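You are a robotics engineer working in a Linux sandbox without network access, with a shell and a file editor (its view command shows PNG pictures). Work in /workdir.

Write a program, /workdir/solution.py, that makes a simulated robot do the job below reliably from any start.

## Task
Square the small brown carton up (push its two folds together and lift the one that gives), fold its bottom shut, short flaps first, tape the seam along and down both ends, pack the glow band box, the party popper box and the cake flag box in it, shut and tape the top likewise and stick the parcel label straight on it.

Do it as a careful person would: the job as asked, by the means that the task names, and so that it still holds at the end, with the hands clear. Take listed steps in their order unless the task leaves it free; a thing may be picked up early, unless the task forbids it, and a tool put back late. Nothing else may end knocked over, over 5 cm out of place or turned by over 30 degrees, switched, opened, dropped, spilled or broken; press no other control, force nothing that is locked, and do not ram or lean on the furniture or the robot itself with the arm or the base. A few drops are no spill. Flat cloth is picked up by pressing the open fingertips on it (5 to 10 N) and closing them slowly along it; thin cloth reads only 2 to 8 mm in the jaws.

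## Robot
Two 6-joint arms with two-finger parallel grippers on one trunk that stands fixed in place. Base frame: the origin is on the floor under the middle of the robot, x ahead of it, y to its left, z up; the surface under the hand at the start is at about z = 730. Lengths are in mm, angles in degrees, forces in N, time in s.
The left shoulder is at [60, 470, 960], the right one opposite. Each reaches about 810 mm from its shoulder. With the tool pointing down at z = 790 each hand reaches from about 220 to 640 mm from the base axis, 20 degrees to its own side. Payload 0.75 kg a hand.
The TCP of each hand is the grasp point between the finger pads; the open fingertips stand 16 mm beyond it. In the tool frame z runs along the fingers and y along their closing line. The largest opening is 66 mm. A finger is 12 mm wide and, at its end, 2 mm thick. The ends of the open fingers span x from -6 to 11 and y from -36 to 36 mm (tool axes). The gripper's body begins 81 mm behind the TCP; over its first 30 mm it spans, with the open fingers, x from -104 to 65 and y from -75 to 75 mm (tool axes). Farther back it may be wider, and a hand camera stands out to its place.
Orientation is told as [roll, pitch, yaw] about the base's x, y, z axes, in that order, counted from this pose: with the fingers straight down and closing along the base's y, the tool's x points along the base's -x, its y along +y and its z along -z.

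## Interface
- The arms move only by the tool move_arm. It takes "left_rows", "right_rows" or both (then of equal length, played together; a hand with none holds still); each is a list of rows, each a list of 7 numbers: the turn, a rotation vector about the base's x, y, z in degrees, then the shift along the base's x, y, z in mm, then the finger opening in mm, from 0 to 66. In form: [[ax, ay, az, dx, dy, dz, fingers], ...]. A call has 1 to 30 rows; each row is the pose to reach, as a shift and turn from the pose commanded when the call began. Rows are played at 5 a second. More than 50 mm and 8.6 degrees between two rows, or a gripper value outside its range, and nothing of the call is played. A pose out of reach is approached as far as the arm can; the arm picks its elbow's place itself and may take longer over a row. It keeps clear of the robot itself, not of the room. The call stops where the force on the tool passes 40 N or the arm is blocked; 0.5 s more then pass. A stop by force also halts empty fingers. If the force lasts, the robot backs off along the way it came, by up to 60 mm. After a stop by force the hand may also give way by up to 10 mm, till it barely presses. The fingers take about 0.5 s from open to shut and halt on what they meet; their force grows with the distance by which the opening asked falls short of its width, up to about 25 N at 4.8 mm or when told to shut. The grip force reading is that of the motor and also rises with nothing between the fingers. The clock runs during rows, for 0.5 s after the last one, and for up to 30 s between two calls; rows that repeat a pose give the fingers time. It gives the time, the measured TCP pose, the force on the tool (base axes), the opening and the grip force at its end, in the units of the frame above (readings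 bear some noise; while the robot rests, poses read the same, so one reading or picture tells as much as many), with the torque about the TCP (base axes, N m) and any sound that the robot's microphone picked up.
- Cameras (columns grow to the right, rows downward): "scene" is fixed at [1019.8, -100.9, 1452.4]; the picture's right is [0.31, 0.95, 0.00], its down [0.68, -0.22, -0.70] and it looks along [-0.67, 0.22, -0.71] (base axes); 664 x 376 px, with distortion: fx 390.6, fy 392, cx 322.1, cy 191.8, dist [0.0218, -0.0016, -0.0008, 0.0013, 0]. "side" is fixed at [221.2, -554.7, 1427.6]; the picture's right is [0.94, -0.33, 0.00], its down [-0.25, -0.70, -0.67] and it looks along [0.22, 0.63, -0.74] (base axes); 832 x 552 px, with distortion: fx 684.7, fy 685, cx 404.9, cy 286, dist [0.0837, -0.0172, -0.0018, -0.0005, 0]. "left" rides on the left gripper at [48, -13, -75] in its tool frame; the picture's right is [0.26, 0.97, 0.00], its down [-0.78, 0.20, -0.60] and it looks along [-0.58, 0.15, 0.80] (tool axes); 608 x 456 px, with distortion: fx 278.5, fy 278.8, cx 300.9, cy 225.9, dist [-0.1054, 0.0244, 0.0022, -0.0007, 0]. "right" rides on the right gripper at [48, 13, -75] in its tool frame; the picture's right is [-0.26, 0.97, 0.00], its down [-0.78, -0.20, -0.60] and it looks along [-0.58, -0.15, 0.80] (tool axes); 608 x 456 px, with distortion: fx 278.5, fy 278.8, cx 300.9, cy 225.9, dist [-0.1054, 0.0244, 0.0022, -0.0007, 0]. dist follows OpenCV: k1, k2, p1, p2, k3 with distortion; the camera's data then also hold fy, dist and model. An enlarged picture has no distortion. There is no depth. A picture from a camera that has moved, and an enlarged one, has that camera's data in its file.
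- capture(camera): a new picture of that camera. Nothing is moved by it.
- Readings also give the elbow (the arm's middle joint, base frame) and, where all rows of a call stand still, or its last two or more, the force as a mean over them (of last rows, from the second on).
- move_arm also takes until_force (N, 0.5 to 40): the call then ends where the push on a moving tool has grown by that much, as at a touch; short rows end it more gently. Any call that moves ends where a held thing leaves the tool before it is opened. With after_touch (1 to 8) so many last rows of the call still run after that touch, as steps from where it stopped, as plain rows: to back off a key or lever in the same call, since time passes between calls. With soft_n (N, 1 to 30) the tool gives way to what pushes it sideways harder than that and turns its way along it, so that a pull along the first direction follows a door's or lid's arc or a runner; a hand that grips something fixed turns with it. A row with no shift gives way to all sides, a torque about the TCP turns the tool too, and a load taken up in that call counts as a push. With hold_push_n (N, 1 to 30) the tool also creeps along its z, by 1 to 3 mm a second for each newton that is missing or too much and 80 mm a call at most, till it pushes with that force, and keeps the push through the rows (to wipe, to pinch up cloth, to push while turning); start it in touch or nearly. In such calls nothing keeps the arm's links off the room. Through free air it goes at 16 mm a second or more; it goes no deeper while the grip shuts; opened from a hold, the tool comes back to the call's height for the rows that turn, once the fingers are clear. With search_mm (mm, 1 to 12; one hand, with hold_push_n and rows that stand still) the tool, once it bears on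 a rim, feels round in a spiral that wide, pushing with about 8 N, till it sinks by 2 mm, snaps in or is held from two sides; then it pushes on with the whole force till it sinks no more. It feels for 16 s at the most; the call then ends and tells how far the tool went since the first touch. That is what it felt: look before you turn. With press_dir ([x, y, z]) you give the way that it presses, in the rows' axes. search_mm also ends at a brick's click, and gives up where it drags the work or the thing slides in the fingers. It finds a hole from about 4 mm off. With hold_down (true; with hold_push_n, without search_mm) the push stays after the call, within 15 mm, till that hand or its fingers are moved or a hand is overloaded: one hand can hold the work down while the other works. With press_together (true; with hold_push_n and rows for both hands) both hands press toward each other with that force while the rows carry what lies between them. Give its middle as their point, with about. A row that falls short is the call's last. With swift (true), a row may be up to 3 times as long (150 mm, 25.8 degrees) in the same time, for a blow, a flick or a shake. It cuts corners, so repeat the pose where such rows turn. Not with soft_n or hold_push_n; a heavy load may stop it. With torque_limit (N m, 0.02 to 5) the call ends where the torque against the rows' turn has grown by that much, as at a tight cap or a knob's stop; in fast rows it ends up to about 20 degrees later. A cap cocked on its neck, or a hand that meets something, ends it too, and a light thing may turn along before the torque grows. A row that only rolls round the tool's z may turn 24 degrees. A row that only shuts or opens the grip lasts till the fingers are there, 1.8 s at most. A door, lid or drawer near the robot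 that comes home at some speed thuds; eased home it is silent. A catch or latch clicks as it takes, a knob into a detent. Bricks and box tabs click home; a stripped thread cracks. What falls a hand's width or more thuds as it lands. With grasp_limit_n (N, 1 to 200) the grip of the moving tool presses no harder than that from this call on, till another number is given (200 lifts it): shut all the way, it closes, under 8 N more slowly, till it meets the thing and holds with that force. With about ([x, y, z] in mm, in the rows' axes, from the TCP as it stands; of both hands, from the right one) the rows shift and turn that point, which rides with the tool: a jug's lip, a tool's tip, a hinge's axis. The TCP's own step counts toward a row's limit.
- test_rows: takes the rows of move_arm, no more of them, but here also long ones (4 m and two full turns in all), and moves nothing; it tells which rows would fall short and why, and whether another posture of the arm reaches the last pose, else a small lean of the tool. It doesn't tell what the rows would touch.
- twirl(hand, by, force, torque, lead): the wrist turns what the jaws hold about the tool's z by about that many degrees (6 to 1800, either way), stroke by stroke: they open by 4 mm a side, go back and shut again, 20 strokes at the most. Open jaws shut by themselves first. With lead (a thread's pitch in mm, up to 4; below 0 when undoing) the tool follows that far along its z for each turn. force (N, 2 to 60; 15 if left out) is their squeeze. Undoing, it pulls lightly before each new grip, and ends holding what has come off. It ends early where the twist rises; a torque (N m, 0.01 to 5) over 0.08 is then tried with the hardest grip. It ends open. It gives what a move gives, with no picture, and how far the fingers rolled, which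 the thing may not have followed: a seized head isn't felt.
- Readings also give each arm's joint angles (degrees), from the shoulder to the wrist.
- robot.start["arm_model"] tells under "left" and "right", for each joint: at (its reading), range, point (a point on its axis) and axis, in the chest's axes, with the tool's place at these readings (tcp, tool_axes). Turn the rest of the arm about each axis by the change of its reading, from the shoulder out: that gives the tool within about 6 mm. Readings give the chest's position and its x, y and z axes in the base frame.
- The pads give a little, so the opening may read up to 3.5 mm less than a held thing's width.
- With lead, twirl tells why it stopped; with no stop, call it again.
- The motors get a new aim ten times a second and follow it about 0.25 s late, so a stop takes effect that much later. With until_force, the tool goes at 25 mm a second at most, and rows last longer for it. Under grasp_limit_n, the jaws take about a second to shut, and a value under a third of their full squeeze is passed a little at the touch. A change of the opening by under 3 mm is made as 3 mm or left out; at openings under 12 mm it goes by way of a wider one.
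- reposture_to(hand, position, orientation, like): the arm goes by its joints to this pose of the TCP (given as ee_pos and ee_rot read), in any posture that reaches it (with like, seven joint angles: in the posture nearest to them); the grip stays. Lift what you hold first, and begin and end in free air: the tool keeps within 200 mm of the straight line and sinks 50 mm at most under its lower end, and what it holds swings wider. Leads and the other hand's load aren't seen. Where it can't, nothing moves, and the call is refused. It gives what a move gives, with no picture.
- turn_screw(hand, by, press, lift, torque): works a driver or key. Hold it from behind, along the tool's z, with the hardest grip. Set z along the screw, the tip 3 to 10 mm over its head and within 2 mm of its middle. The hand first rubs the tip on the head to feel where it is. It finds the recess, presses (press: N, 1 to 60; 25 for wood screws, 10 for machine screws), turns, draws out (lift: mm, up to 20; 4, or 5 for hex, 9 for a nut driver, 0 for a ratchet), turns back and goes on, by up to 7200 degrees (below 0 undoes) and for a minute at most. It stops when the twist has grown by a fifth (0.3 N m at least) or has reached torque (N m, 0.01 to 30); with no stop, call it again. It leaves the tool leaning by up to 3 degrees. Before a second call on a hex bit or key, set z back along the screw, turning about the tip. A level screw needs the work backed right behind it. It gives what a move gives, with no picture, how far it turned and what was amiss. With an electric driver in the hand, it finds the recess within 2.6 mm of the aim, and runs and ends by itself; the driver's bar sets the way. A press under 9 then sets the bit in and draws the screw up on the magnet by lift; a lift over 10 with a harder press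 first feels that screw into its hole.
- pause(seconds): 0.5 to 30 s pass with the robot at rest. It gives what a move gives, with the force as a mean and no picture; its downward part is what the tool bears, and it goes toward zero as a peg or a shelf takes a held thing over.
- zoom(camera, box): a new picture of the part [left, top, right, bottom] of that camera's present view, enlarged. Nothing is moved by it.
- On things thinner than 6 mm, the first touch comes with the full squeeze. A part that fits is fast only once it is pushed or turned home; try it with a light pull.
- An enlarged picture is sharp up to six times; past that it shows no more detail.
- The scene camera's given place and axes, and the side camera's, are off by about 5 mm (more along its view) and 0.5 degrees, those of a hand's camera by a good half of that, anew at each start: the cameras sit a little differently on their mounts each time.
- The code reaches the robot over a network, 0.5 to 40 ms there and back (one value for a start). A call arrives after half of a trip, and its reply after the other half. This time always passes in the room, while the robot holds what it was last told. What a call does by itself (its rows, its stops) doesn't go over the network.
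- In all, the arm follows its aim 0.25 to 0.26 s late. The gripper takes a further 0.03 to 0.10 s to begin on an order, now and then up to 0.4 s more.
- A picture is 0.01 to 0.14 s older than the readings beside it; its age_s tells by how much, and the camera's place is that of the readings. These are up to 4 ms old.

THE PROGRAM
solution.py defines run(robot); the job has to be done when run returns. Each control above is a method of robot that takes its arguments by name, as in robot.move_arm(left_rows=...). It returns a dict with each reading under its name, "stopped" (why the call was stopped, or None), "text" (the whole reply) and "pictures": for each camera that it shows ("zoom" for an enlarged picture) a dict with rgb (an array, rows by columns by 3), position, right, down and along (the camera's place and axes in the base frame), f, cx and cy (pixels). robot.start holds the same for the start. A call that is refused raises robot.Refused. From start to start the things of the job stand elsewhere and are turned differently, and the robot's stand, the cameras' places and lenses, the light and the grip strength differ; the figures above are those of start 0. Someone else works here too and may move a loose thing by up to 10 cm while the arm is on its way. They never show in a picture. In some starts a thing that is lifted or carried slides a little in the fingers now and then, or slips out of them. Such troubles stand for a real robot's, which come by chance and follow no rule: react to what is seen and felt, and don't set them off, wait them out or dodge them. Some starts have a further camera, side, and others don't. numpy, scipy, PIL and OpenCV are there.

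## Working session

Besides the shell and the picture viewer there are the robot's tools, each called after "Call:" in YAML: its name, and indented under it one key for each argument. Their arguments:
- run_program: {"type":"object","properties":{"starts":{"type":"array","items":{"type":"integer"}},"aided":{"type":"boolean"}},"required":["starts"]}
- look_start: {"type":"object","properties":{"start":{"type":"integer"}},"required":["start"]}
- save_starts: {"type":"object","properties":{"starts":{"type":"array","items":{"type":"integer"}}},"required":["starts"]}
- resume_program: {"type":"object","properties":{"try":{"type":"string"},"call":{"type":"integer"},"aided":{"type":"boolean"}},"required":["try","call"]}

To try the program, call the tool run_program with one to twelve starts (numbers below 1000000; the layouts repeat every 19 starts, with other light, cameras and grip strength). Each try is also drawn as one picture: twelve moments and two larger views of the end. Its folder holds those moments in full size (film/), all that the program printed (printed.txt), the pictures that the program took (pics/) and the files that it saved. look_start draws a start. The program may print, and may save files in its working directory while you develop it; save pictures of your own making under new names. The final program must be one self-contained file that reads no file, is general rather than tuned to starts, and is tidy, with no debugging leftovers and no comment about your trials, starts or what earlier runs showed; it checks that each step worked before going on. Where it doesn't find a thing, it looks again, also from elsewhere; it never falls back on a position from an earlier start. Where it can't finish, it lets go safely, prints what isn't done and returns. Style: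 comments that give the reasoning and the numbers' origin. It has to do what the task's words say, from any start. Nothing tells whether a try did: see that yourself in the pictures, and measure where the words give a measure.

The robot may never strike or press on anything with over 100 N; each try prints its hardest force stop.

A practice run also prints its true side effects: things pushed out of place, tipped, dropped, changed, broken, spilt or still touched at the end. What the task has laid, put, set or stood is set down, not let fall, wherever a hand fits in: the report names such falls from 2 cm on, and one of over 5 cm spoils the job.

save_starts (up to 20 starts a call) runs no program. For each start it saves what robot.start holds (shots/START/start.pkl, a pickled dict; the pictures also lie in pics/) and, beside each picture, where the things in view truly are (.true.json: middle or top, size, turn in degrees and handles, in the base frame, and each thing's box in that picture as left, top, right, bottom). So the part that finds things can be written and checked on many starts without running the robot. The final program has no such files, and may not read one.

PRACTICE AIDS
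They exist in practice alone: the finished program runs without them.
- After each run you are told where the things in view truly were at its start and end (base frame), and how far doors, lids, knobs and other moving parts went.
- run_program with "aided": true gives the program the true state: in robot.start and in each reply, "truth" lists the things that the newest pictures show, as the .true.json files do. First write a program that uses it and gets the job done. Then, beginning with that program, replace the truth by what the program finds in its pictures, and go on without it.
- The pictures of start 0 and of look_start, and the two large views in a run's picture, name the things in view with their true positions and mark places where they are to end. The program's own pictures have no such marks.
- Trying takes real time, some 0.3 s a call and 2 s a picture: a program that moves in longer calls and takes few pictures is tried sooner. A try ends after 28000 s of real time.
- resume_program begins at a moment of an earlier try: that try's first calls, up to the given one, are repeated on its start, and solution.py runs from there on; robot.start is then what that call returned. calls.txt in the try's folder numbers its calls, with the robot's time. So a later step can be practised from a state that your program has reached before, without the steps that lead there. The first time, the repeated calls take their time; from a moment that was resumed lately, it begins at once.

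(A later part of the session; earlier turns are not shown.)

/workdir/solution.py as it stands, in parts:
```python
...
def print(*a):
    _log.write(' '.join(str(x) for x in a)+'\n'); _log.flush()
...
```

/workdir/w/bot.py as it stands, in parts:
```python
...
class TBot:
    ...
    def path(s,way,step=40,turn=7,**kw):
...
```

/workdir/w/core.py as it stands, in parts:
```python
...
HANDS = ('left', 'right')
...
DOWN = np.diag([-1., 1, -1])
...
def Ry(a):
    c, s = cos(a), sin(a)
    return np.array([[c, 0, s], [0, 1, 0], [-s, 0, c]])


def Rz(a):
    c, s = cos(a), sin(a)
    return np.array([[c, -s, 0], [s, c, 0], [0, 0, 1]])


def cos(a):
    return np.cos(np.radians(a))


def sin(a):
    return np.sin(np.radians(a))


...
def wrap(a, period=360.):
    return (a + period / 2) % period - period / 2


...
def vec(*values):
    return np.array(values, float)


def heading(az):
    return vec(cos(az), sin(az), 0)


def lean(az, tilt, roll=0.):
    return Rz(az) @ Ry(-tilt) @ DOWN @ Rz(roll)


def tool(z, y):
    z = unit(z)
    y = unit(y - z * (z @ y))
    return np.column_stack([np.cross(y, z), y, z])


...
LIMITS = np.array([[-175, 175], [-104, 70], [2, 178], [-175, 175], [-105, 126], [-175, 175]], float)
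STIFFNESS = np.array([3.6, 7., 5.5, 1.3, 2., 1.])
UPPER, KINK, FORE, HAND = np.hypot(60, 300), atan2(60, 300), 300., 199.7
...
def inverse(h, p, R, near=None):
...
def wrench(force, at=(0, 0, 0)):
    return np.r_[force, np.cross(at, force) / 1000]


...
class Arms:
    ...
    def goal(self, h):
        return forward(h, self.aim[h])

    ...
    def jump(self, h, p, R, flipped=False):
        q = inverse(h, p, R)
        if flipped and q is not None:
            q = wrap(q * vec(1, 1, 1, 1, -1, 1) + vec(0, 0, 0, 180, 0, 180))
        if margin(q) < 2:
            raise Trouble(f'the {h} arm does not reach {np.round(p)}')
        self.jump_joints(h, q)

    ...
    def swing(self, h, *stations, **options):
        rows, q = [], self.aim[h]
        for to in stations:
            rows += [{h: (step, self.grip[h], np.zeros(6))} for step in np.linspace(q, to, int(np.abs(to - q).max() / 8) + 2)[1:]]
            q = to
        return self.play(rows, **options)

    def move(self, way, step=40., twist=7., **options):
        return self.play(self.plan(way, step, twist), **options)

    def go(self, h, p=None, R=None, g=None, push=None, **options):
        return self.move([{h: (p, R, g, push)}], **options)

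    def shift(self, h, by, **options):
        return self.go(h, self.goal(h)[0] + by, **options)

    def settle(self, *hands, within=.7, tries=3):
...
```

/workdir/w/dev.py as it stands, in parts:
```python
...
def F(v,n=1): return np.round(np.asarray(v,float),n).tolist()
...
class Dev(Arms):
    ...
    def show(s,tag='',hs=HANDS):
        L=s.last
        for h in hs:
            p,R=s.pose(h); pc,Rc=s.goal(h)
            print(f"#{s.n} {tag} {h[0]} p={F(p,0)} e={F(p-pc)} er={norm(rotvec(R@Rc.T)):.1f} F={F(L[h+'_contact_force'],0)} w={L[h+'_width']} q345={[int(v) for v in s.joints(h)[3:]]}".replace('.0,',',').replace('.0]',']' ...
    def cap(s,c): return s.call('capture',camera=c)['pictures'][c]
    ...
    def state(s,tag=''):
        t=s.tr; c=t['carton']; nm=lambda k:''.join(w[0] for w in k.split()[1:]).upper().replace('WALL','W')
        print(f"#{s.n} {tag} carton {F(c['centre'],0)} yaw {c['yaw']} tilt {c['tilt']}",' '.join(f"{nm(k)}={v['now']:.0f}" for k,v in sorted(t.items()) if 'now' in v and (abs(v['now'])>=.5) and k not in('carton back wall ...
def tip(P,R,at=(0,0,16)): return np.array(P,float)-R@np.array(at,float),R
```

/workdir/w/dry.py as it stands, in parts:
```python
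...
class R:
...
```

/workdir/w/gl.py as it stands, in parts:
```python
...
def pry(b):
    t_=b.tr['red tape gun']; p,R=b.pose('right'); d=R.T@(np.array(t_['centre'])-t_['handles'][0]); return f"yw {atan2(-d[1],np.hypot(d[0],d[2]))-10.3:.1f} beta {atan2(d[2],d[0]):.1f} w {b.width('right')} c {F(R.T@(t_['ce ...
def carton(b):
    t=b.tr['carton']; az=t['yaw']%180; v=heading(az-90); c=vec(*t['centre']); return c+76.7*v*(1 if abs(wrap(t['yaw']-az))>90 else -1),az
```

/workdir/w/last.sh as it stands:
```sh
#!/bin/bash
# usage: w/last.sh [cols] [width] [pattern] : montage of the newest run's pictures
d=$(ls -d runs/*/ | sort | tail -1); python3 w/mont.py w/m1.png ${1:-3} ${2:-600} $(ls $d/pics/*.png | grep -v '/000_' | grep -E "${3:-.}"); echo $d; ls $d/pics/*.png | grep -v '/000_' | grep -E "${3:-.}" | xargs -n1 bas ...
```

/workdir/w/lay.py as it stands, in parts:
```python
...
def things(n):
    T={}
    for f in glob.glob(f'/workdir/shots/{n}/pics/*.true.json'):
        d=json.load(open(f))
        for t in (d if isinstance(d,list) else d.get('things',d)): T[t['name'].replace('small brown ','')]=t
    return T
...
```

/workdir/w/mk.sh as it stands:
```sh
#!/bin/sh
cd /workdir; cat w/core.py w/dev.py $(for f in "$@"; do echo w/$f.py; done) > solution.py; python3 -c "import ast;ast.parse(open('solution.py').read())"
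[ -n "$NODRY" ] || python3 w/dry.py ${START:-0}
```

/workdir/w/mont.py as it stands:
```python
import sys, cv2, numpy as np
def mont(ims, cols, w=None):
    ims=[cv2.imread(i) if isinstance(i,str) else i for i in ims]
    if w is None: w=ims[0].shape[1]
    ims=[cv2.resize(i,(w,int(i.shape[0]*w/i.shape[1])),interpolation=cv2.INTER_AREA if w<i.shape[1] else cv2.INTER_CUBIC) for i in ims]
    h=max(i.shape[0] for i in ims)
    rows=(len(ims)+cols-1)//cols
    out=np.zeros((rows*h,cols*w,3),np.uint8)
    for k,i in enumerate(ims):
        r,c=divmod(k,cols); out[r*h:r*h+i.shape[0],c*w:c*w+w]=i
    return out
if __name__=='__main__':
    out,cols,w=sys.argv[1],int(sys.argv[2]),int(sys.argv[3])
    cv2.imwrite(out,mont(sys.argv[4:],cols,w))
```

View /workdir/w/m1.png

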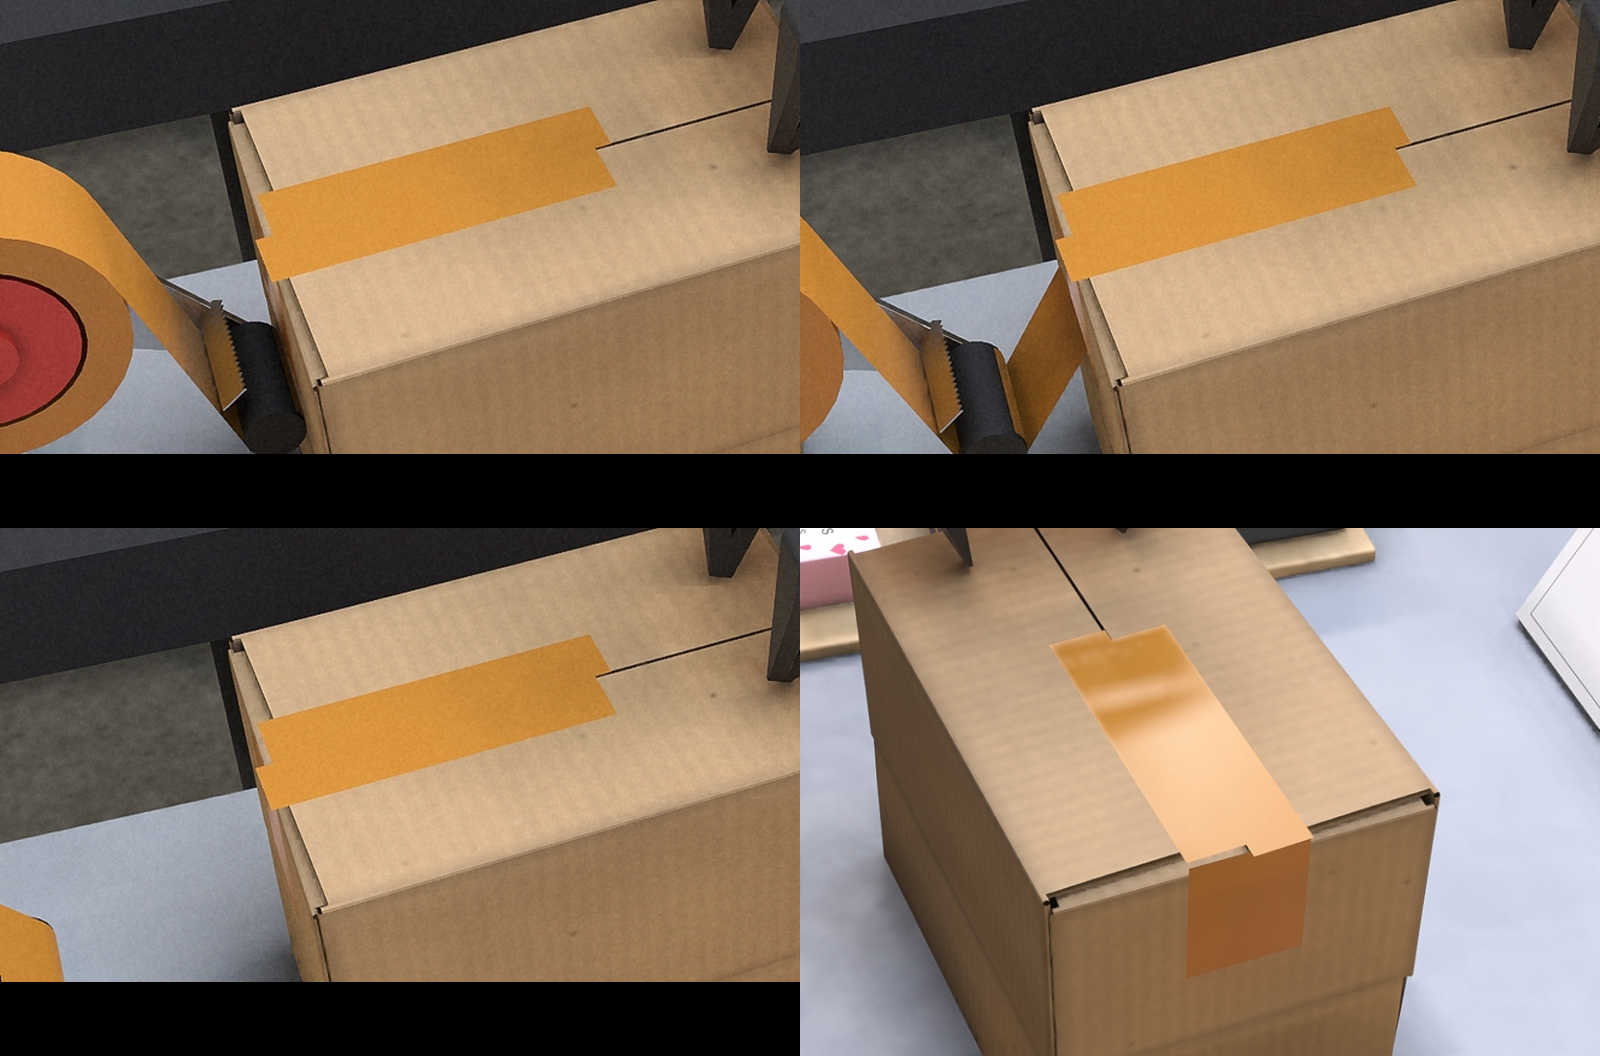

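```bash
cd /workdir; sed -i 's/STIFFNESS = np.array(\[3.6, 7., 5.5, 1.3, 2., 1.\])/STIFFNESS = np.array([3.6, 7., 5.5, 1.3, 2., .25])/' w/core.py
cat w/col.py w/lay.py; tail -8 runs/031_start0/solution.py; python3 - <<'E'
import sys; sys.path.insert(0,'/workdir/w'); import lay
for n in range(19):
    t=lay.things(n); s=''
    for k in('small brown carton','label feeder','parcel label','party popper box','cake flag box','glow band box','red tape gun'):
        if k in t: s+=' %s %d,%d,%d'%(k.split()[-2][:3],*t[k]['centre'][:2],t[k]['yaw'])
    print(n,s)
E
```

```text
def grid(xs,ys,zs,r): return [(x,y,z,r) for x in xs for y in ys for z in zs]
def hand_balls(g):
    B=grid((-13,13),np.linspace(-61,61,7),(-84,),16)+grid((-66,-88),(-7,7),(-101,-119),16)+grid((60,),(-10,10),(-95,),12)+grid((38,),(0,),(-95,),14)+grid((-40,),(0,),(-115,),14)+grid((0,),(0,),(-120,-150,-180,-200),36)
    for s in(-1,1):
        for z,w,t in((12,4,3),(0,7,4),(-15,10,6),(-32,13,9),(-52,17,10)): B+=grid((1-w,1+w),(s*(g/2+t),),(z,),t)
    return np.array(B,float)
GUN=np.array([(x,-19,0,15) for x in range(-140,-20,20)]+[(38+36*cos(a),4+36*sin(a),z,18) for a in range(0,360,30) for z in(-10,10)]+[(143,-58,z,12) for z in(-17,0,17)]+[(110,-40,-20,12),(80,-35,-20,12)],float)
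def balls(h,q,g,ih=None):
    e,w,p,R=links(h,q); B=hand_balls(g)
    if ih is not None: B=np.vstack([B,np.c_[ih[0]+GUN[:,:3]@ih[1].T,GUN[:,3]]])
    A=np.c_[p+B[:,:3]@R.T,B[:,3]]
    return np.vstack([A,[(*(e+t*(w-e)),36) for t in np.linspace(0,1,9)]])
def apart(A,B): return float((np.linalg.norm(A[:,None,:3]-B[None,:,:3],axis=2)-A[:,None,3]-B[None,:,3]).min())
def off_box(A,c,yaw,half):
    d=np.abs((A[:,:3]-c)@Rz(yaw))-half
    return float((np.linalg.norm(np.maximum(d,0),axis=1)+np.minimum(d.max(1),0)-A[:,3]).min())
import json,glob,numpy as np,cv2
def things(n):
    T={}
    for f in glob.glob(f'/workdir/shots/{n}/pics/*.true.json'):
        d=json.load(open(f))
        for t in (d if isinstance(d,list) else d.get('things',d)): T[t['name'].replace('small brown ','')]=t
    return T
def rect(t,size=None,off=(0,0)):
    a=np.radians(t['yaw']); R=np.array([[np.cos(a),-np.sin(a)],[np.sin(a),np.cos(a)]]); s=np.array(size or t['size'][:2])/2
    return np.array([t['centre'][:2]+R@(s*k+off) for k in([1,1],[1,-1],[-1,-1],[-1,1])])
if __name__=='__main__':
    im=np.full((650,1300,3),255,np.uint8); P=lambda p:np.int32(np.c_[650-p[:,1],750-p[:,0]])
    for x in range(100,800,100): cv2.line(im,(0,750-x),(1300,750-x),(220,220,220)); cv2.putText(im,str(x),(0,750-x),0,.4,(0,0,0))
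    for y in range(-600,700,100): cv2.line(im,(650-y,0),(650-y,650),(220,220,220)); cv2.putText(im,str(y),(650-y,12),0,.4,(0,0,0))
    col={'carton':(60,120,180),'glow band box':(0,160,0),'party popper box':(200,0,0),'cake flag box':(200,100,255),'label feeder':(0,0,0),'order board':(160,160,160),'tape gun board':(160,160,160),'red tape gun':(0,0,255)}
    names=set()
    for n in range(19):
        T=things(n); names|=set(T)
        for k,c in col.items():
            if k in T: cv2.polylines(im,[P(rect(T[k],(370,245),(75,0)) if k=='carton' else rect(T[k]))],True,c)
    cv2.imwrite('/workdir/w/m1.png',im); print([n for n in names if 'carton' not in n])
    b.move([at(up(c0+(c1-c0)*k),az0+(az1-az0)*k,90*k,0,f) for k in np.linspace(0,1,15)[1:]],step=20); st('rolled')
    b.move([at(c1+15*Z,az1,90,0,f)],step=20); b.move([at(c1-2*Z,az1,90,0,f)],step=4); st('down')
    b.move([at(c1-2*Z,az1,90,0,0),at(c1,az1,90,15)],step=5); b.move([at(c1,az1,90,45,0,40),at(c1,az1,90,50,0,150)]); st('off')
def run(robot):
    b=Dev(robot,resume=('025_start0',47))
    def st(t): b.cap('scene'); b.state(t); b.show(t)
    b.shift('right',vec(0,-40,60))
    roll(b,vec(396,-8,808.5),88,vec(400,20,857.5),90,(-12,35),st=st); b.cap('side')
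0  lab 579,354,-93 par 553,355,-93 pop 438,362,-93 fla 353,366,-93 ban 407,-246,-5
1  lab 562,359,-88 par 536,359,-88 pop 421,354,-88 fla 336,351,-88 ban 433,-273,-9
2  lab 531,372,-92 par 505,373,-92 pop 390,376,-92 fla 305,378,-92 ban 548,-313,-98
3  lab 533,331,-99 par 507,335,-99 pop 394,352,-99 fla 310,365,-99 ban 325,-264,6
4  lab 459,337,-105 par 434,344,-105 pop 323,374,-105 fla 241,397,-105 ban 302,-245,-2
5  lab 307,338,88 par 333,337,88 pop 448,334,88 fla 533,331,88 ban 329,-228,1
6  lab 333,324,90 par 359,324,90 pop 474,324,90 fla 559,325,90 ban 448,-300,-82
7  par 475,335,-90 pop 360,335,-90 fla 275,335,-90 ban 350,-225,0
8  lab 501,335,-90 par 475,335,-90 pop 360,335,-90 fla 275,335,-90 ban 516,-326,-103
9  lab 331,379,80 par 357,375,80 pop 470,355,80 fla 554,340,80 ban 338,-221,3
10  lab 461,332,-86 par 435,330,-86 pop 321,323,-86 fla 236,317,-86 ban 312,-261,-11
11  lab 563,326,-86 par 537,325,-86 pop 422,317,-86 fla 338,311,-86 ban 411,-374,0
12  lab 525,338,-100 par 499,343,-100 pop 386,363,-100 fla 303,378,-100 ban 364,-234,-7
13  lab 555,357,-82 par 530,353,-82 pop 416,338,-82 fla 331,326,-82 ban 378,-231,-1
14  lab 499,345,-102 par 474,350,-102 pop 361,373,-102 fla 278,391,-102 ban 343,-259,0
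15  lab 502,350,-95 par 476,352,-95 pop 362,362,-95 fla 277,369,-95 ban 487,-285,-86
16  lab 329,329,84 par 354,327,84 pop 469,315,84 fla 553,306,84 ban 347,-260,-5
17  lab 509,374,-84 par 483,371,-84 pop 369,359,-84 fla 284,349,-84 ban 354,-222,-3
18  lab 579,387,-81 par 554,383,-81 pop 440,364,-81 fla 357,350,-81 ban 372,-265,0
```

```bash
cd /workdir; cat > w/tp.py <<'E'
SIDE={'left':1,'right':-1}
def gun_arc(G,yaw):
    A=Rz(yaw); P=G+A@vec(-56,-18,-5); N=G+A@vec(150,-18,-29)
    return P,A@DOWN@Rz(-179.9),lambda a:N+A@Ry(a)@A.T@(P-N)
def put_gun(b,G,yaw,st):
    h='right'; P,R,arc=gun_arc(G,yaw); top=arc(55)+vec(-30,0,80); q=inverse(h,top,R)
    b.swing(h,np.r_[q[:5],b.aim[h][5]],q); st('above')
    b.move([{h:(arc(55)+25*Z,)}]+[{h:(arc(a),)} for a in(50,40,30)],step=12); st('30')
    b.move([{h:(arc(a),)} for a in(20,10,0)],step=10); b.settle(h); st('down')
    b.go(h,g=50); b.go(h,P+120*Z); st('off')
def spin(b,c,az,c1,az1,st):
    """turn the carton anticlockwise from az to az1 with clamps whose axis stays within 42..138"""
    while az1-az>1:
        k=int((138-az-15)//90)-0; k=int(np.ceil((40-az)/90)); n0=az+90*k; half=113.5 if k%2==0 else 78.5
        by=min(138-n0,az1-az)
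        def at(t,gap,f=0,up=0):
            W={}; n=n0+t*by; cc=c+t*(c1-c)
            for h,s in SIDE.items():
                o=s*heading(n); W[h]=(*tip(cc+(half+gap)*o+(25+up)*Z,lean(n+90+90*s,25),(-4,0,16)),60,-f*o)
            return W
        for h in HANDS: b.jump(h,*at(0,20,0,70)[h][:2])
        b.move([at(0,20,0,50),at(0,15)],step=25); b.move([at(0,0,5)],step=6); b.move([at(t,0,5) for t in np.linspace(0,1,10)],step=20,twist=5)
        b.move([at(1,0,0),at(1,15)],step=8); b.move([at(1,20,0,70)],step=25); az+=by; c=c1; st(az)
E
cat > w/e34.py <<'E'
def run(robot):
    b=Dev(robot,resume=('059_start0',156)); c=vec(415,31,856); az=95
    def st(t):
        b.cap('scene'); b.state(t); g=b.tr['red tape gun']; print('   gun',F(g['centre'],0),g['yaw'],g['tilt'],pry(b))
    b.shift('right',vec(0,30,120)); put_gun(b,vec(454,-370,768),-5,st)
    b.move([{'left':(b.goal('left')[0]+3*Z,None,66,np.zeros(3))}],step=6); b.shift('left',70*Z)
    spin(b,c,az,vec(365,0,856),265,st); b.cap('side')
E
w/mk.sh gl tp e34
```

```text
  call 157 right: |q4| 120 margin 2 dist 488 [ -6.  35.  84.  62. 124. 144.]
  call 174 right: |q4| 55 margin 20 dist 578 [  36.   50.   46.   24.   89. -104.]
  call 175 right: |q4| 89 margin 19 dist 581 [  34.   51.   44.   24.   91. -105.]
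  call 176 right: |q4| 95 margin 17 dist 600 [ 34.  53.  27.  25. 105. -99.]
  call 183 right: |q4| 86 margin 21 dist 574 [  38.   49.   49.   25.   88. -102.]
  call 184 right: |q4| 91 margin 21 dist 593 [ 37.  49.  35.  25. 100. -97.]
dry ok 38
```

```bash
cd /workdir; python3 - <<'E'
s=open('w/tp.py').read()
s=s[:s.index('def spin')]+'''def spin(b,c,az,c1,az1,st):
    """turn the carton anticlockwise from az to az1 with clamps whose axis stays within 45..135"""
    def at(cc,n,out,f=0,up=0):
        W={}
        for h,s in SIDE.items():
            o=s*heading(n); W[h]=(*tip(cc+out*o+(25+up)*Z,lean(n+90+90*s,22),(-4,0,16)),60,-f*o)
        return W
    first=True
    while az1-az>1:
        k=int(np.ceil((44-az)/90)); n=az+90*k; half=113.5 if k%2==0 else 78.5; by=min(135-n,az1-az)
        b.move([at(c,n,half+15,0,50)],step=30); b.move([at(c,n,half+15)],step=20); b.move([at(c,n,half,5)],step=6)
        b.move([at(c+t*(c1-c),n+t*by,half,5) for t in np.linspace(0,1,10)],step=20,twist=5); c=c1; n+=by
        b.move([at(c,n,half),at(c,n,half+10)],step=8); b.move([at(c,n,half+3,0,50)],step=25); az+=by; st(az)
'''
open('w/tp.py','w').write(s)
s=open('w/e34.py').read()
s=s.replace("    spin(b,c,az,vec(365,0,856)","    b.jump('right',vec(415,-130,1000),lean(95,22))\n    spin(b,c,az,vec(360,0,856)")
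open('w/e34.py','w').write(s)
E
w/mk.sh gl tp e34
```

```text
  call 157 right: |q4| 120 margin 2 dist 488 [ -6.  35.  84.  62. 124. 144.]
  call 176 right: |q4| 87 margin 25 dist 576 [ 37.  44.  48.  22.  92. -98.]
  call 178 left: |q4| 44 margin 27 dist 573 [ 39.  43.  49.  22.  90. -96.]
  call 183 right: |q4| 85 margin 27 dist 572 [ 40.  42.  50.  22.  90. -95.]
  call 185 left: |q4| 46 margin 26 dist 578 [ 35.  44.  46.  22.  93. -99.]
  call 186 left: |q4| 85 margin 24 dist 573 [  35.   46.   54.   22.   85. -102.]
dry ok 36
```

Call:
resume_program:
  try: "059_start0"
  call: 156
  aided: true

```text
start 0: the program ran to its end; ended at 290 s after 39 calls; force stops 2, the hardest at 40 N; side effects: none; picture: runs/060_start0/film.png
truly, at the start (base frame, mm): small brown carton middle [415.0, 80.0, 732.0], turned -111.0 degrees; glow band box middle [407.0, -246.0, 757.0], turned -5.0 degrees; small brown carton inside top [373.0, 96.0, 808.0], turned -111.0 degrees; party popper box middle [438.0, 362.0, 760.0], turned -93.0 degrees; cake flag box middle [353.0, 366.0, 755.0], turned -93.0 degrees; parcel label middle [553.0, 355.0, 814.0], turned -93.0 degrees; small brown carton back wall middle [361.0, -60.0, 741.0], turned to 178.0 degrees (shut 90.0, open 0.0); small brown carton right wall middle [348.0, -93.0, 734.0], turned to 2.0 degrees (shut 90.0, open 0.0); small brown carton back bottom flap middle [278.0, -28.0, 741.0], turned to 0.0 degrees (shut 90.0, open 0.0); small brown carton back top flap middle [444.0, -92.0, 741.0], turned to 0.0 degrees (shut 90.0, open 0.0); small brown carton right bottom flap middle [269.0, -62.0, 734.0], turned to -0.0 degrees (shut 90.0, open 0.0); small brown carton right top flap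 middle [427.0, -124.0, 734.0], turned to -0.0 degrees (shut 90.0, open 0.0); order board middle [478.0, 360.0, 734.0], turned -93.0 degrees; label feeder middle [579.0, 354.0, 776.0], turned -93.0 degrees; yellow birthday t-shirt middle [400.0, 619.0, 758.0], its own corners (two of the hem, then the upper outer ends) [[337.0, 637.0, 732.0], [366.0, 550.0, 732.0], [396.0, 523.0, 731.0], [356.0, 701.0, 731.0]], the middle of its top edge [500.0, 598.0, 732.0], 20% lying open; small brown carton front bottom flap middle [332.0, 112.0, 732.0], turned to 0.0 degrees (shut 90.0, open 0.0)
truly, at the end (base frame, mm): small brown carton middle [336.0, -20.0, 856.0], turned 24.0 degrees; glow band box middle [407.0, -246.0, 757.0], turned -5.0 degrees; small brown carton inside top [304.0, 50.0, 901.0], turned 24.0 degrees; party popper box middle [438.0, 362.0, 760.0], turned -93.0 degrees; cake flag box middle [353.0, 366.0, 755.0], turned -93.0 degrees; parcel label middle [553.0, 355.0, 814.0], turned -93.0 degrees; small brown carton right bottom flap middle [373.0, 83.0, 903.0], turned to 90.0 degrees (shut 90.0, open 0.0); small brown carton back bottom flap middle [294.0, 88.0, 907.0], turned to 90.3 degrees (shut 90.0, open 0.0); small brown carton right wall middle [409.0, 98.0, 856.0], turned to 87.4 degrees (shut 90.0, open 0.0); small brown carton front bottom flap middle [320.0, 15.0, 907.0], turned to 90.2 degrees (shut 90.0, open 0.0); small brown carton back wall middle [278.0, 123.0, 856.0], turned to 92.6 degrees (shut 90.0, open 0.0); small brown carton left bottom flap middle [240.0, 20.0, 903.0], turned to 90.0 degrees (shut 90.0, open 0.0); small brown carton right top flap middle [408.0, 97.0, 771.0], turned to 1.1 degrees (shut 90.0, open 0.0);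 small brown carton back top flap middle [279.0, 122.0, 768.0], turned to 1.4 degrees (shut 90.0, open 0.0); small brown carton front top flap middle [334.0, -16.0, 768.0], turned to 6.3 degrees (shut 90.0, open 0.0); small brown carton left wall middle [205.0, 6.0, 856.0], turned to 87.4 degrees (shut 90.0, open 0.0)
truly, parts that move: small brown carton back wall turns from 90 (shut) to 0 (open) degrees: 178 at the start, 92.6 to 178 on the way, 92.6 at the end; small brown carton right wall turns from 90 (shut) to 0 (open) degrees: 2 at the start, 2 to 87.4 on the way, 87.4 at the end; small brown carton back bottom flap turns from 90 (shut) to 0 (open) degrees: 0 at the start, 0 to 90.3 on the way, 90.3 at the end; small brown carton back top flap turns from 90 (shut) to 0 (open) degrees: 0 at the start, -7 to 2.8 on the way, 1.4 at the end; small brown carton right bottom flap turns from 90 (shut) to 0 (open) degrees: -0 at the start, -0 to 90 on the way, 90 at the end; small brown carton right top flap turns from 90 (shut) to 0 (open) degrees: -0 at the start, -0 to 1.1 on the way, 1.1 at the end; small brown carton front bottom flap turns from 90 (shut) to 0 (open) degrees: 0 at the start, 0 to 90.3 on the way, 90.2 at the end; small brown carton left bottom flap turns from 90 (shut) to 0 (open) degrees: 90 at the start, 90 to 90 on the way, 90 at the end
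```

```bash
cd /workdir; cat $(ls -d runs/*/ | tail -1)log.txt; w/last.sh 3 520 'scene|side'
```

```text
#160 above carton [339.0, 29.0, 856.0] yaw -86.0 tilt 90 BBF=90 BTF=3 FBF=90 FTF=-2 LBF=90 LW=87 RBF=90 RW=87
   gun [523.0, -373.0, 940.0] -6.0 56 yw -1.2 beta 55.4 w 21.8 c [51.0, -22.0, 57.0]
#162 30 carton [339.0, 29.0, 856.0] yaw -86.0 tilt 90 BBF=90 BTF=3 FBF=90 FTF=-1 LBF=90 LW=87 RBF=90 RW=87
   gun [502.0, -372.0, 835.0] -6.0 29 yw -0.3 beta 29.0 w 22.0 c [65.0, -22.0, 29.0]
#167 down carton [339.0, 29.0, 856.0] yaw -86.0 tilt 90 BBF=90 BTF=3 FBF=90 FTF=-1 LBF=90 LW=87 RBF=90 RW=87
   gun [465.0, -369.0, 769.0] -5.0 1 yw -0.1 beta -0.9 w 21.8 c [66.0, -21.0, -6.0]
#170 off carton [339.0, 29.0, 856.0] yaw -86.0 tilt 90 BBF=90 BTF=3 FBF=90 FTF=-1 LBF=90 LW=87 RBF=90 RW=87
   gun [466.0, -369.0, 768.0] -5.0 0 yw -1.2 beta -0.1 w 49.8 c [72.0, -17.0, 111.0]
#180 135 carton [364.0, 13.0, 856.0] yaw -44.0 tilt 90 BBF=90 BTF=2 FBF=90 FTF=-1 LBF=90 LW=87 RBF=90 RW=87
   gun [466.0, -369.0, 768.0] -5.0 0 yw 39.6 beta -22.1 w 60.0 c [259.0, 184.0, 84.0]
#187 225 carton [316.0, -39.0, 856.0] yaw 10.0 tilt 90 BBF=90 FBF=90 FTF=6 LBF=90 LW=87 RBF=90 RTF=1 RW=87
   gun [466.0, -369.0, 768.0] -5.0 0 yw 39.7 beta -21.8 w 60.0 c [292.0, 184.0, 74.0]
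#191 STOPPED stopped in row 10 (left hand): the force on the tool passed its limit at 40 N (the readings are from after the stop); the commanded pose is now the measured one
#192 STOPPED stopped in row 11 (left hand): the force on the tool passed its limit at 40 N (the readings are from after the stop); the commanded pose is now the measured one
#194 265 carton [336.0, -20.0, 856.0] yaw 24.0 tilt 90 BBF=90 BTF=1 FBF=90 FTF=6 LBF=90 LW=87 RBF=90 RTF=1 RW=87
   gun [466.0, -369.0, 768.0] -5.0 0 yw 69.5 beta 152.0 w 60.0 c [290.0, -134.0, 81.0]
runs/060_start0/
194_scene.png 196_scene.png 201_scene.png 204_scene.png 214_scene.png 221_scene.png 228_scene.png 229_side.png 
```

View /workdir/w/m1.png

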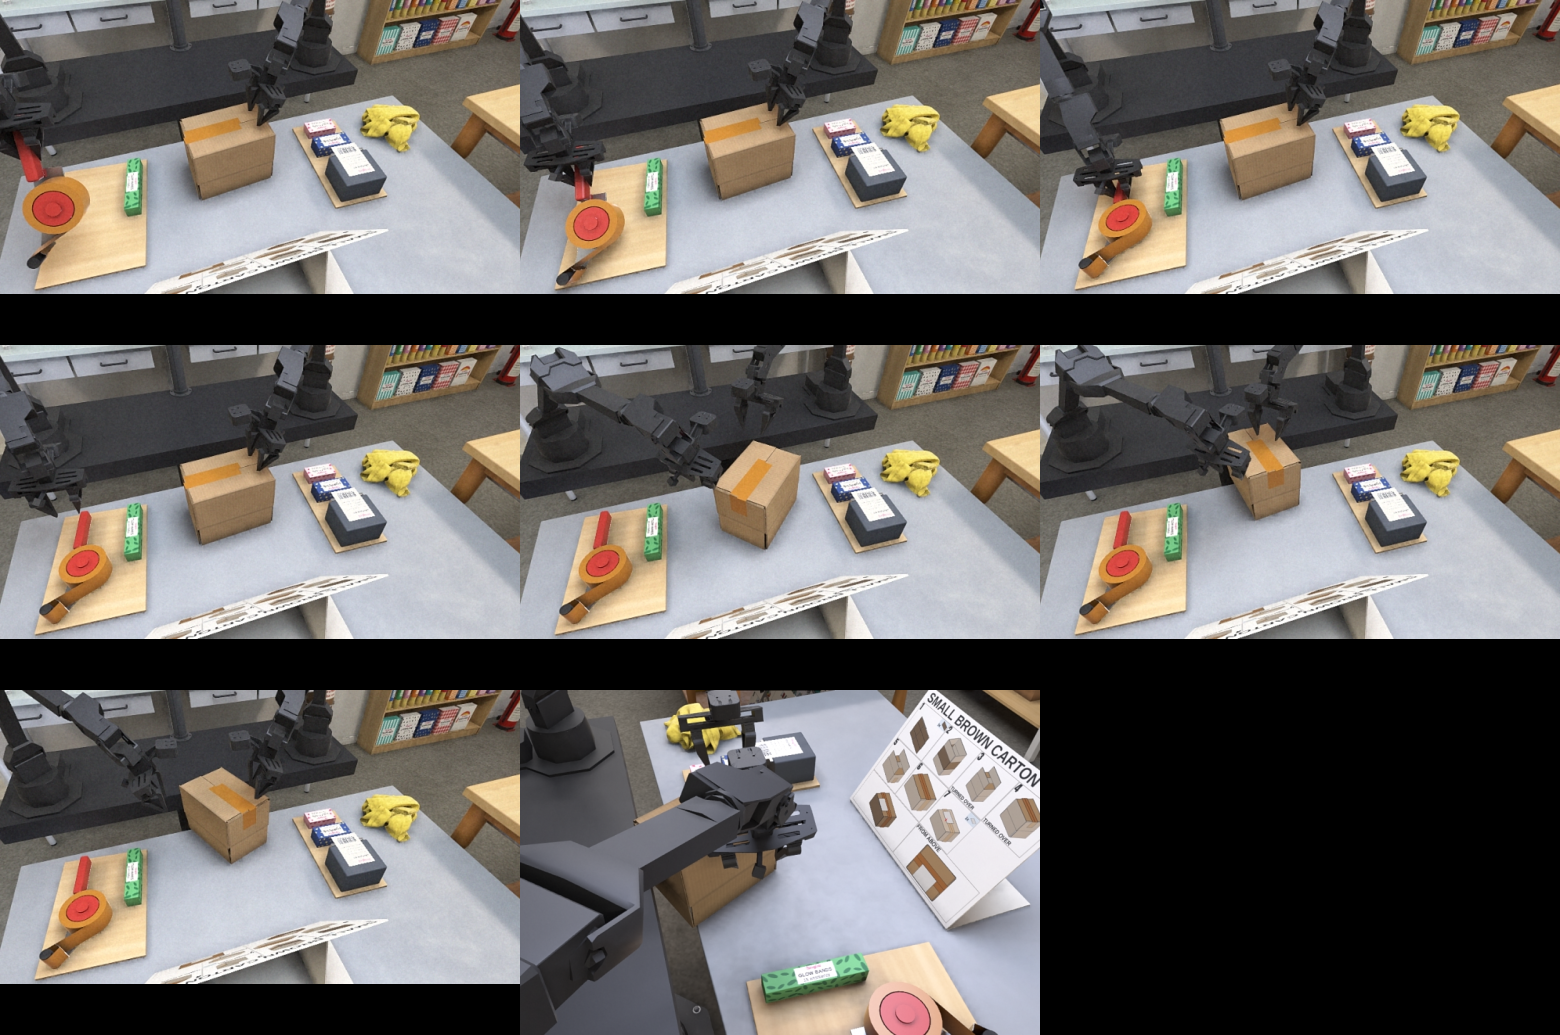

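```bash
cd /workdir
cat > w/e34.py <<'E'
def run(robot):
    b=Dev(robot,resume=('060_start0',170)); c=vec(415,27,856); az=94
    b.move([{'left':(b.goal('left')[0]+3*Z,None,66,np.zeros(3))}],step=6); b.shift('left',70*Z)
    b.jump('right',vec(415,-130,1000),lean(95,22))
    def at(kind,cc,n,gap,f=0,up=0):
        W={}
        for h,s in SIDE.items():
            o=s*heading(n); P=cc+(113.5+gap)*o+(33+up)*Z
            if kind=='pad': R=tool(-sin(30)*o-cos(30)*Z,heading(n)); W[h]=(*tip(P,R,(1,s*33,16)),66,wrench(-f*o,R@vec(1,s*33,16)))
            elif kind=='minus': W[h]=(*tip(P,lean(n+90+90*s,22),(-4,0,16)),50,-f*o)
            else: W[h]=(*tip(P,lean(n+90+90*s,kind,180),(7,0,16)),50,-f*o)
        return W
    for kind,f in(('minus',12),('pad',6),(25,6),(60,12)):
        d=vec(-35,0,0) if c[0]>390 else vec(35,0,0)
        W=at(kind,c,az,25,0,70)
        for h in HANDS: b.swing(h,inverse(h,*W[h][:2]))
        b.move([at(kind,c,az,15,0,50),at(kind,c,az,12)],step=20); b.settle(*HANDS); b.move([at(kind,c,az,0,f)],step=4); b.show(kind)
        b.move([at(kind,c+d,az,0,f)],step=8); b.cap('scene'); b.state(f'{kind} {F(c)}+{d[0]}')
        if kind==60: b.move([at(kind,c+d,az,0,f,30)],step=8); b.cap('scene'); b.state('lift'); b.move([at(kind,c+d,az,0,f)],step=8)
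        b.move([at(kind,c+d,az,0),at(kind,c+d,az,12)],step=6); b.move([at(kind,c+d,az,25,0,70)],step=25)
        if b.last['text']: c,az=carton(b)
E
w/mk.sh gl tp e34
```

```text
dry ok 38
```

Call:
resume_program:
  try: "060_start0"
  call: 170
  aided: true

```text
start 0: the program ran to its end; ended at 322 s after 50 calls; force stops 0; side effects: none; picture: runs/061_start0/film.png
truly, at the start (base frame, mm): small brown carton middle [415.0, 80.0, 732.0], turned -111.0 degrees; glow band box middle [407.0, -246.0, 757.0], turned -5.0 degrees; small brown carton inside top [373.0, 96.0, 808.0], turned -111.0 degrees; party popper box middle [438.0, 362.0, 760.0], turned -93.0 degrees; cake flag box middle [353.0, 366.0, 755.0], turned -93.0 degrees; parcel label middle [553.0, 355.0, 814.0], turned -93.0 degrees; small brown carton back wall middle [361.0, -60.0, 741.0], turned to 178.0 degrees (shut 90.0, open 0.0); small brown carton right wall middle [348.0, -93.0, 734.0], turned to 2.0 degrees (shut 90.0, open 0.0); small brown carton back bottom flap middle [278.0, -28.0, 741.0], turned to 0.0 degrees (shut 90.0, open 0.0); small brown carton back top flap middle [444.0, -92.0, 741.0], turned to 0.0 degrees (shut 90.0, open 0.0); small brown carton right bottom flap middle [269.0, -62.0, 734.0], turned to -0.0 degrees (shut 90.0, open 0.0); small brown carton right top flap middle [427.0, -124.0, 734.0], turned to -0.0 degrees (shut 90.0, open 0.0); order board middle [478.0, 360.0, 734.0], turned -93.0 degrees; label feeder middle [579.0, 354.0, 776.0], turned -93.0 degrees; yellow birthday t-shirt middle [400.0, 619.0, 758.0], its own corners (two of the hem, then the upper outer ends) [[337.0, 637.0, 732.0], [366.0, 550.0, 732.0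], [396.0, 523.0, 731.0], [356.0, 701.0, 731.0]], the middle of its top edge [500.0, 598.0, 732.0], 20% lying open; small brown carton front bottom flap middle [332.0, 112.0, 732.0], turned to 0.0 degrees (shut 90.0, open 0.0)
truly, at the end (base frame, mm): small brown carton middle [312.0, 40.0, 856.0], turned -78.0 degrees; glow band box middle [407.0, -246.0, 757.0], turned -5.0 degrees; small brown carton inside top [387.0, 57.0, 901.0], turned -78.0 degrees; party popper box middle [438.0, 362.0, 760.0], turned -93.0 degrees; cake flag box middle [353.0, 366.0, 755.0], turned -93.0 degrees; parcel label middle [553.0, 355.0, 814.0], turned -93.0 degrees; small brown carton left bottom flap middle [371.0, 125.0, 903.0], turned to 90.0 degrees (shut 90.0, open 0.0); small brown carton right bottom flap middle [405.0, -18.0, 903.0], turned to 90.0 degrees (shut 90.0, open 0.0); small brown carton left wall middle [364.0, 163.0, 856.0], turned to 87.4 degrees (shut 90.0, open 0.0); small brown carton right wall middle [412.0, -56.0, 856.0], turned to 87.4 degrees (shut 90.0, open 0.0); small brown carton back bottom flap middle [426.0, 59.0, 907.0], turned to 90.3 degrees (shut 90.0, open 0.0); small brown carton front bottom flap middle [350.0, 48.0, 907.0], turned to 90.2 degrees (shut 90.0, open 0.0); small brown carton back wall middle [464.0, 67.0, 856.0], turned to 92.6 degrees (shut 90.0, open 0.0); small brown carton left top flap middle [364.0, 163.0, 772.0], turned to -0.0 degrees (shut 90.0, open 0.0); small brown carton right top flap middle [412.0, -56.0, 772.0], turned to 0.0 degrees (shut 90.0, open 0.0); small brown carton back top flap middle [463.0, 67.0, 768.0], turned to 0.7 degrees (shut 90.0, open 0.0)
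truly, parts that move: small brown carton back wall turns from 90 (shut) to 0 (open) degrees: 178 at the start, 92.6 to 178 on the way, 92.6 at the end; small brown carton right wall turns from 90 (shut) to 0 (open) degrees: 2 at the start, 2 to 87.4 on the way, 87.4 at the end; small brown carton back bottom flap turns from 90 (shut) to 0 (open) degrees: 0 at the start, 0 to 90.3 on the way, 90.3 at the end; small brown carton back top flap turns from 90 (shut) to 0 (open) degrees: 0 at the start, 0 to 3.1 on the way, 0.7 at the end; small brown carton right bottom flap turns from 90 (shut) to 0 (open) degrees: -0 at the start, -0 to 90 on the way, 90 at the end; small brown carton right top flap turns from 90 (shut) to 0 (open) degrees: -0 at the start, -0 to -0 on the way, 0 at the end; small brown carton front bottom flap turns from 90 (shut) to 0 (open) degrees: 0 at the start, 0 to 90.3 on the way, 90.2 at the end; small brown carton left bottom flap turns from 90 (shut) to 0 (open) degrees: 90 at the start, 90 to 90 on the way, 90 at the end
```

```bash
cd /workdir; cat $(ls -d runs/*/ | tail -1)log.txt; w/last.sh 3 520 'scene|side'
```

```text
#180 minus l p=[411,150,905] e=[4.3,0.3,2.4] er=0.5 F=[-9,18,-1] w=50.0 q345=[21,50,-62]
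#180 minus r p=[426,-94,902] e=[2.4,1.6,-0.5] er=0.5 F=[-8,-18,-1] w=49.8 q345=[21,57,-64]
#182 minus [415.0, 27.0, 856.0]+-35.0 carton [339.0, 28.0, 856.0] yaw -83.0 tilt 90 BBF=90 BTF=2 FBF=90 FTF=-1 LBF=90 LW=87 RBF=90 RW=87
#191 pad l p=[410,131,921] e=[5.3,1.1,1.9] er=0.7 F=[-10,15,2] w=66.0 q345=[30,45,24]
#191 pad r p=[430,-55,919] e=[2.9,-0.5,-0.1] er=1.1 F=[-10,-18,0] w=66.0 q345=[29,57,21]
#193 pad [415.1, 37.3, 856.0]+-35.0 carton [307.0, 33.0, 856.0] yaw -82.0 tilt 90 BBF=90 BTF=2 FBF=90 FTF=3 LBF=90 LW=87 RBF=90 RW=87
#202 25 l p=[369,171,900] e=[2.6,3.3,-0.5] er=0.6 F=[-8,14,0] w=50.0 q345=[26,42,116]
#202 25 r p=[401,-85,902] e=[3.7,-1.9,1.2] er=0.6 F=[-9,-16,-0] w=50.0 q345=[25,54,111]
#204 25 [382.1, 42.3, 856.0]+35.0 carton [308.0, 32.0, 856.0] yaw -80.0 tilt 90 BBF=90 FBF=90 FTF=1 LBF=90 LW=87 RBF=90 RW=87
#213 60 l p=[364,177,890] e=[3.3,3,-0.7] er=0.6 F=[-8,18,4] w=50.0 q345=[99,46,40]
#213 60 r p=[407,-85,893] e=[1.2,-1.1,1.9] er=0.5 F=[-7,-19,3] w=50.0 q345=[77,57,58]
#215 60 [383.5, 45.3, 856.0]+35.0 carton [313.0, 29.0, 856.0] yaw -77.0 tilt 90 BBF=90 FBF=90 FTF=1 LBF=90 LW=87 RBF=90 RW=87
#217 lift carton [313.0, 32.0, 856.0] yaw -77.0 tilt 90 BBF=90 FBF=90 FTF=1 LBF=90 LW=87 RBF=90 RW=87
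runs/061_start0/
206_scene.png 219_scene.png 231_scene.png 243_scene.png 254_scene.png 256_scene.png 
```

```bash
cd /workdir
python3 - <<'E'
s=open('w/tp.py').read()
s=s[:s.index('def spin')]+'''def spin(b,c,az,c1,az1,st,look):
    """turn the carton anticlockwise from az to az1 with clamps whose axis stays within 45..135"""
    def at(cc,n,out,f=0,up=0):
        W={}
        for h,s in SIDE.items():
            o=s*heading(n); R=tool(-sin(33)*o-cos(33)*Z,heading(n)); K=vec(1,s*33,16)
            W[h]=(*tip(cc+out*o+(32+up)*Z,R,K),66,wrench(-f*o,R@K))
        return W
    while az1-az>4:
        k=int(np.ceil((42-az)/90)); n=az+90*k; half=113.5 if k%2==0 else 78.5; by=min(135-n,az1-az)
        b.move([at(c,n,half+15,0,40)],step=30); b.move([at(c,n,half+12)],step=20); b.move([at(c,n,half,7)],step=6)
        b.move([at(c+t*(c1-c),n+t*by,half,7) for t in np.linspace(0,1,10)],step=20,twist=5); c=c1; n+=by
        b.move([at(c,n,half),at(c,n,half+10)],step=8); b.move([at(c,n,half+8,0,40)],step=25); az+=by; st(az); c,az=look(c,az)
'''
open('w/tp.py','w').write(s)
E
cat >> w/gl.py <<'E'
def looker(b):
    def look(c,az):
        if not b.last['text']: return c,az
        t=b.tr['carton']; a=az+wrap(t['yaw']-az,180); c1=vec(*t['centre']); v=heading(a-90); c1=c1+76.7*v*np.sign((c-c1)@v); print('   look',F(c1-c),a-az); return c1,a
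    return look
E
cat > w/e34.py <<'E'
def run(robot):
    b=Dev(robot,resume=('060_start0',170)); c=vec(415,34,856); az=94
    def st(t): b.cap('scene'); b.state(t)
    b.move([{'left':(b.goal('left')[0]+3*Z,None,66,np.zeros(3))}],step=6); b.shift('left',70*Z)
    b.jump('right',vec(415,-130,1000),lean(95,22,90))
    spin(b,c,az,vec(355,0,856),262,st,looker(b))
E
w/mk.sh gl tp e34
```

```text
  call 179 right: |q4| 90 margin 26 dist 574 [36. 43. 49. 33. 93. -9.]
  call 188 left: |q4| 34 margin 26 dist 575 [35. 44. 48. 33. 94. -9.]
dry ok 24
```

Call:
resume_program:
  try: "060_start0"
  call: 170
  aided: true

```text
start 0: the program ran to its end; ended at 291 s after 24 calls; force stops 0; side effects: none; picture: runs/062_start0/film.png
truly, at the start (base frame, mm): small brown carton middle [415.0, 80.0, 732.0], turned -111.0 degrees; glow band box middle [407.0, -246.0, 757.0], turned -5.0 degrees; small brown carton inside top [373.0, 96.0, 808.0], turned -111.0 degrees; party popper box middle [438.0, 362.0, 760.0], turned -93.0 degrees; cake flag box middle [353.0, 366.0, 755.0], turned -93.0 degrees; parcel label middle [553.0, 355.0, 814.0], turned -93.0 degrees; small brown carton back wall middle [361.0, -60.0, 741.0], turned to 178.0 degrees (shut 90.0, open 0.0); small brown carton right wall middle [348.0, -93.0, 734.0], turned to 2.0 degrees (shut 90.0, open 0.0); small brown carton back bottom flap middle [278.0, -28.0, 741.0], turned to 0.0 degrees (shut 90.0, open 0.0); small brown carton back top flap middle [444.0, -92.0, 741.0], turned to 0.0 degrees (shut 90.0, open 0.0); small brown carton right bottom flap middle [269.0, -62.0, 734.0], turned to -0.0 degrees (shut 90.0, open 0.0); small brown carton right top flap middle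 [427.0, -124.0, 734.0], turned to -0.0 degrees (shut 90.0, open 0.0); order board middle [478.0, 360.0, 734.0], turned -93.0 degrees; label feeder middle [579.0, 354.0, 776.0], turned -93.0 degrees; yellow birthday t-shirt middle [400.0, 619.0, 758.0], its own corners (two of the hem, then the upper outer ends) [[337.0, 637.0, 732.0], [366.0, 550.0, 732.0], [396.0, 523.0, 731.0], [356.0, 701.0, 731.0]], the middle of its top edge [500.0, 598.0, 732.0], 20% lying open; small brown carton front bottom flap middle [332.0, 112.0, 732.0], turned to 0.0 degrees (shut 90.0, open 0.0)
truly, at the end (base frame, mm): small brown carton middle [432.0, -11.0, 856.0], turned 83.0 degrees; glow band box middle [407.0, -246.0, 757.0], turned -5.0 degrees; small brown carton inside top [356.0, -2.0, 901.0], turned 83.0 degrees; party popper box middle [438.0, 362.0, 760.0], turned -93.0 degrees; cake flag box middle [353.0, 366.0, 755.0], turned -93.0 degrees; parcel label middle [553.0, 355.0, 814.0], turned -93.0 degrees; small brown carton left bottom flap middle [348.0, -72.0, 903.0], turned to 90.0 degrees (shut 90.0, open 0.0); small brown carton right bottom flap middle [363.0, 75.0, 903.0], turned to 90.0 degrees (shut 90.0, open 0.0); small brown carton left wall middle [342.0, -109.0, 856.0], turned to 87.4 degrees (shut 90.0, open 0.0); small brown carton right wall middle [370.0, 113.0, 856.0], turned to 87.4 degrees (shut 90.0, open 0.0); small brown carton back bottom flap middle [318.0, 10.0, 907.0], turned to 90.3 degrees (shut 90.0, open 0.0); small brown carton front bottom flap middle [394.0, -6.0, 907.0], turned to 90.2 degrees (shut 90.0, open 0.0); small brown carton back wall middle [280.0, 14.0, 856.0], turned to 92.6 degrees (shut 90.0, open 0.0); small brown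 carton left top flap middle [342.0, -109.0, 772.0], turned to -0.0 degrees (shut 90.0, open 0.0); small brown carton right top flap middle [370.0, 113.0, 772.0], turned to -0.0 degrees (shut 90.0, open 0.0); small brown carton front top flap middle [432.0, -11.0, 768.0], turned to -0.2 degrees (shut 90.0, open 0.0)
truly, parts that move: small brown carton back wall turns from 90 (shut) to 0 (open) degrees: 178 at the start, 92.6 to 178 on the way, 92.6 at the end; small brown carton right wall turns from 90 (shut) to 0 (open) degrees: 2 at the start, 2 to 87.4 on the way, 87.4 at the end; small brown carton back bottom flap turns from 90 (shut) to 0 (open) degrees: 0 at the start, 0 to 90.3 on the way, 90.3 at the end; small brown carton back top flap turns from 90 (shut) to 0 (open) degrees: 0 at the start, 0 to 2 on the way, 1 at the end; small brown carton right bottom flap turns from 90 (shut) to 0 (open) degrees: -0 at the start, -0 to 90 on the way, 90 at the end; small brown carton right top flap turns from 90 (shut) to 0 (open) degrees: -0 at the start, -0 to -0 on the way, -0 at the end; small brown carton front bottom flap turns from 90 (shut) to 0 (open) degrees: 0 at the start, 0 to 90.3 on the way, 90.2 at the end; small brown carton left bottom flap turns from 90 (shut) to 0 (open) degrees: 90 at the start, 90 to 90 on the way, 90 at the end
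```

```bash
cd /workdir; cat $(ls -d runs/*/ | tail -1)log.txt
```

```text
#180 135 carton [300.0, -46.0, 856.0] yaw -44.0 tilt 90 BBF=90 FBF=90 LBF=90 LW=87 RBF=90 RW=87
   look [-1.7, 9.2, 0.0] 1.0
#187 225.0 carton [408.0, -48.0, 856.0] yaw 46.0 tilt 90 BBF=90 BTF=1 FBF=90 LBF=90 LW=87 RBF=90 RW=87
   look [-2.2, 5.3, 0.0] 1.0
#194 262.0 carton [432.0, -11.0, 856.0] yaw 83.0 tilt 90 BBF=90 BTF=1 FBF=90 LBF=90 LW=87 RBF=90 RW=87
   look [0.9, -1.7, 0.0] 1.0
```

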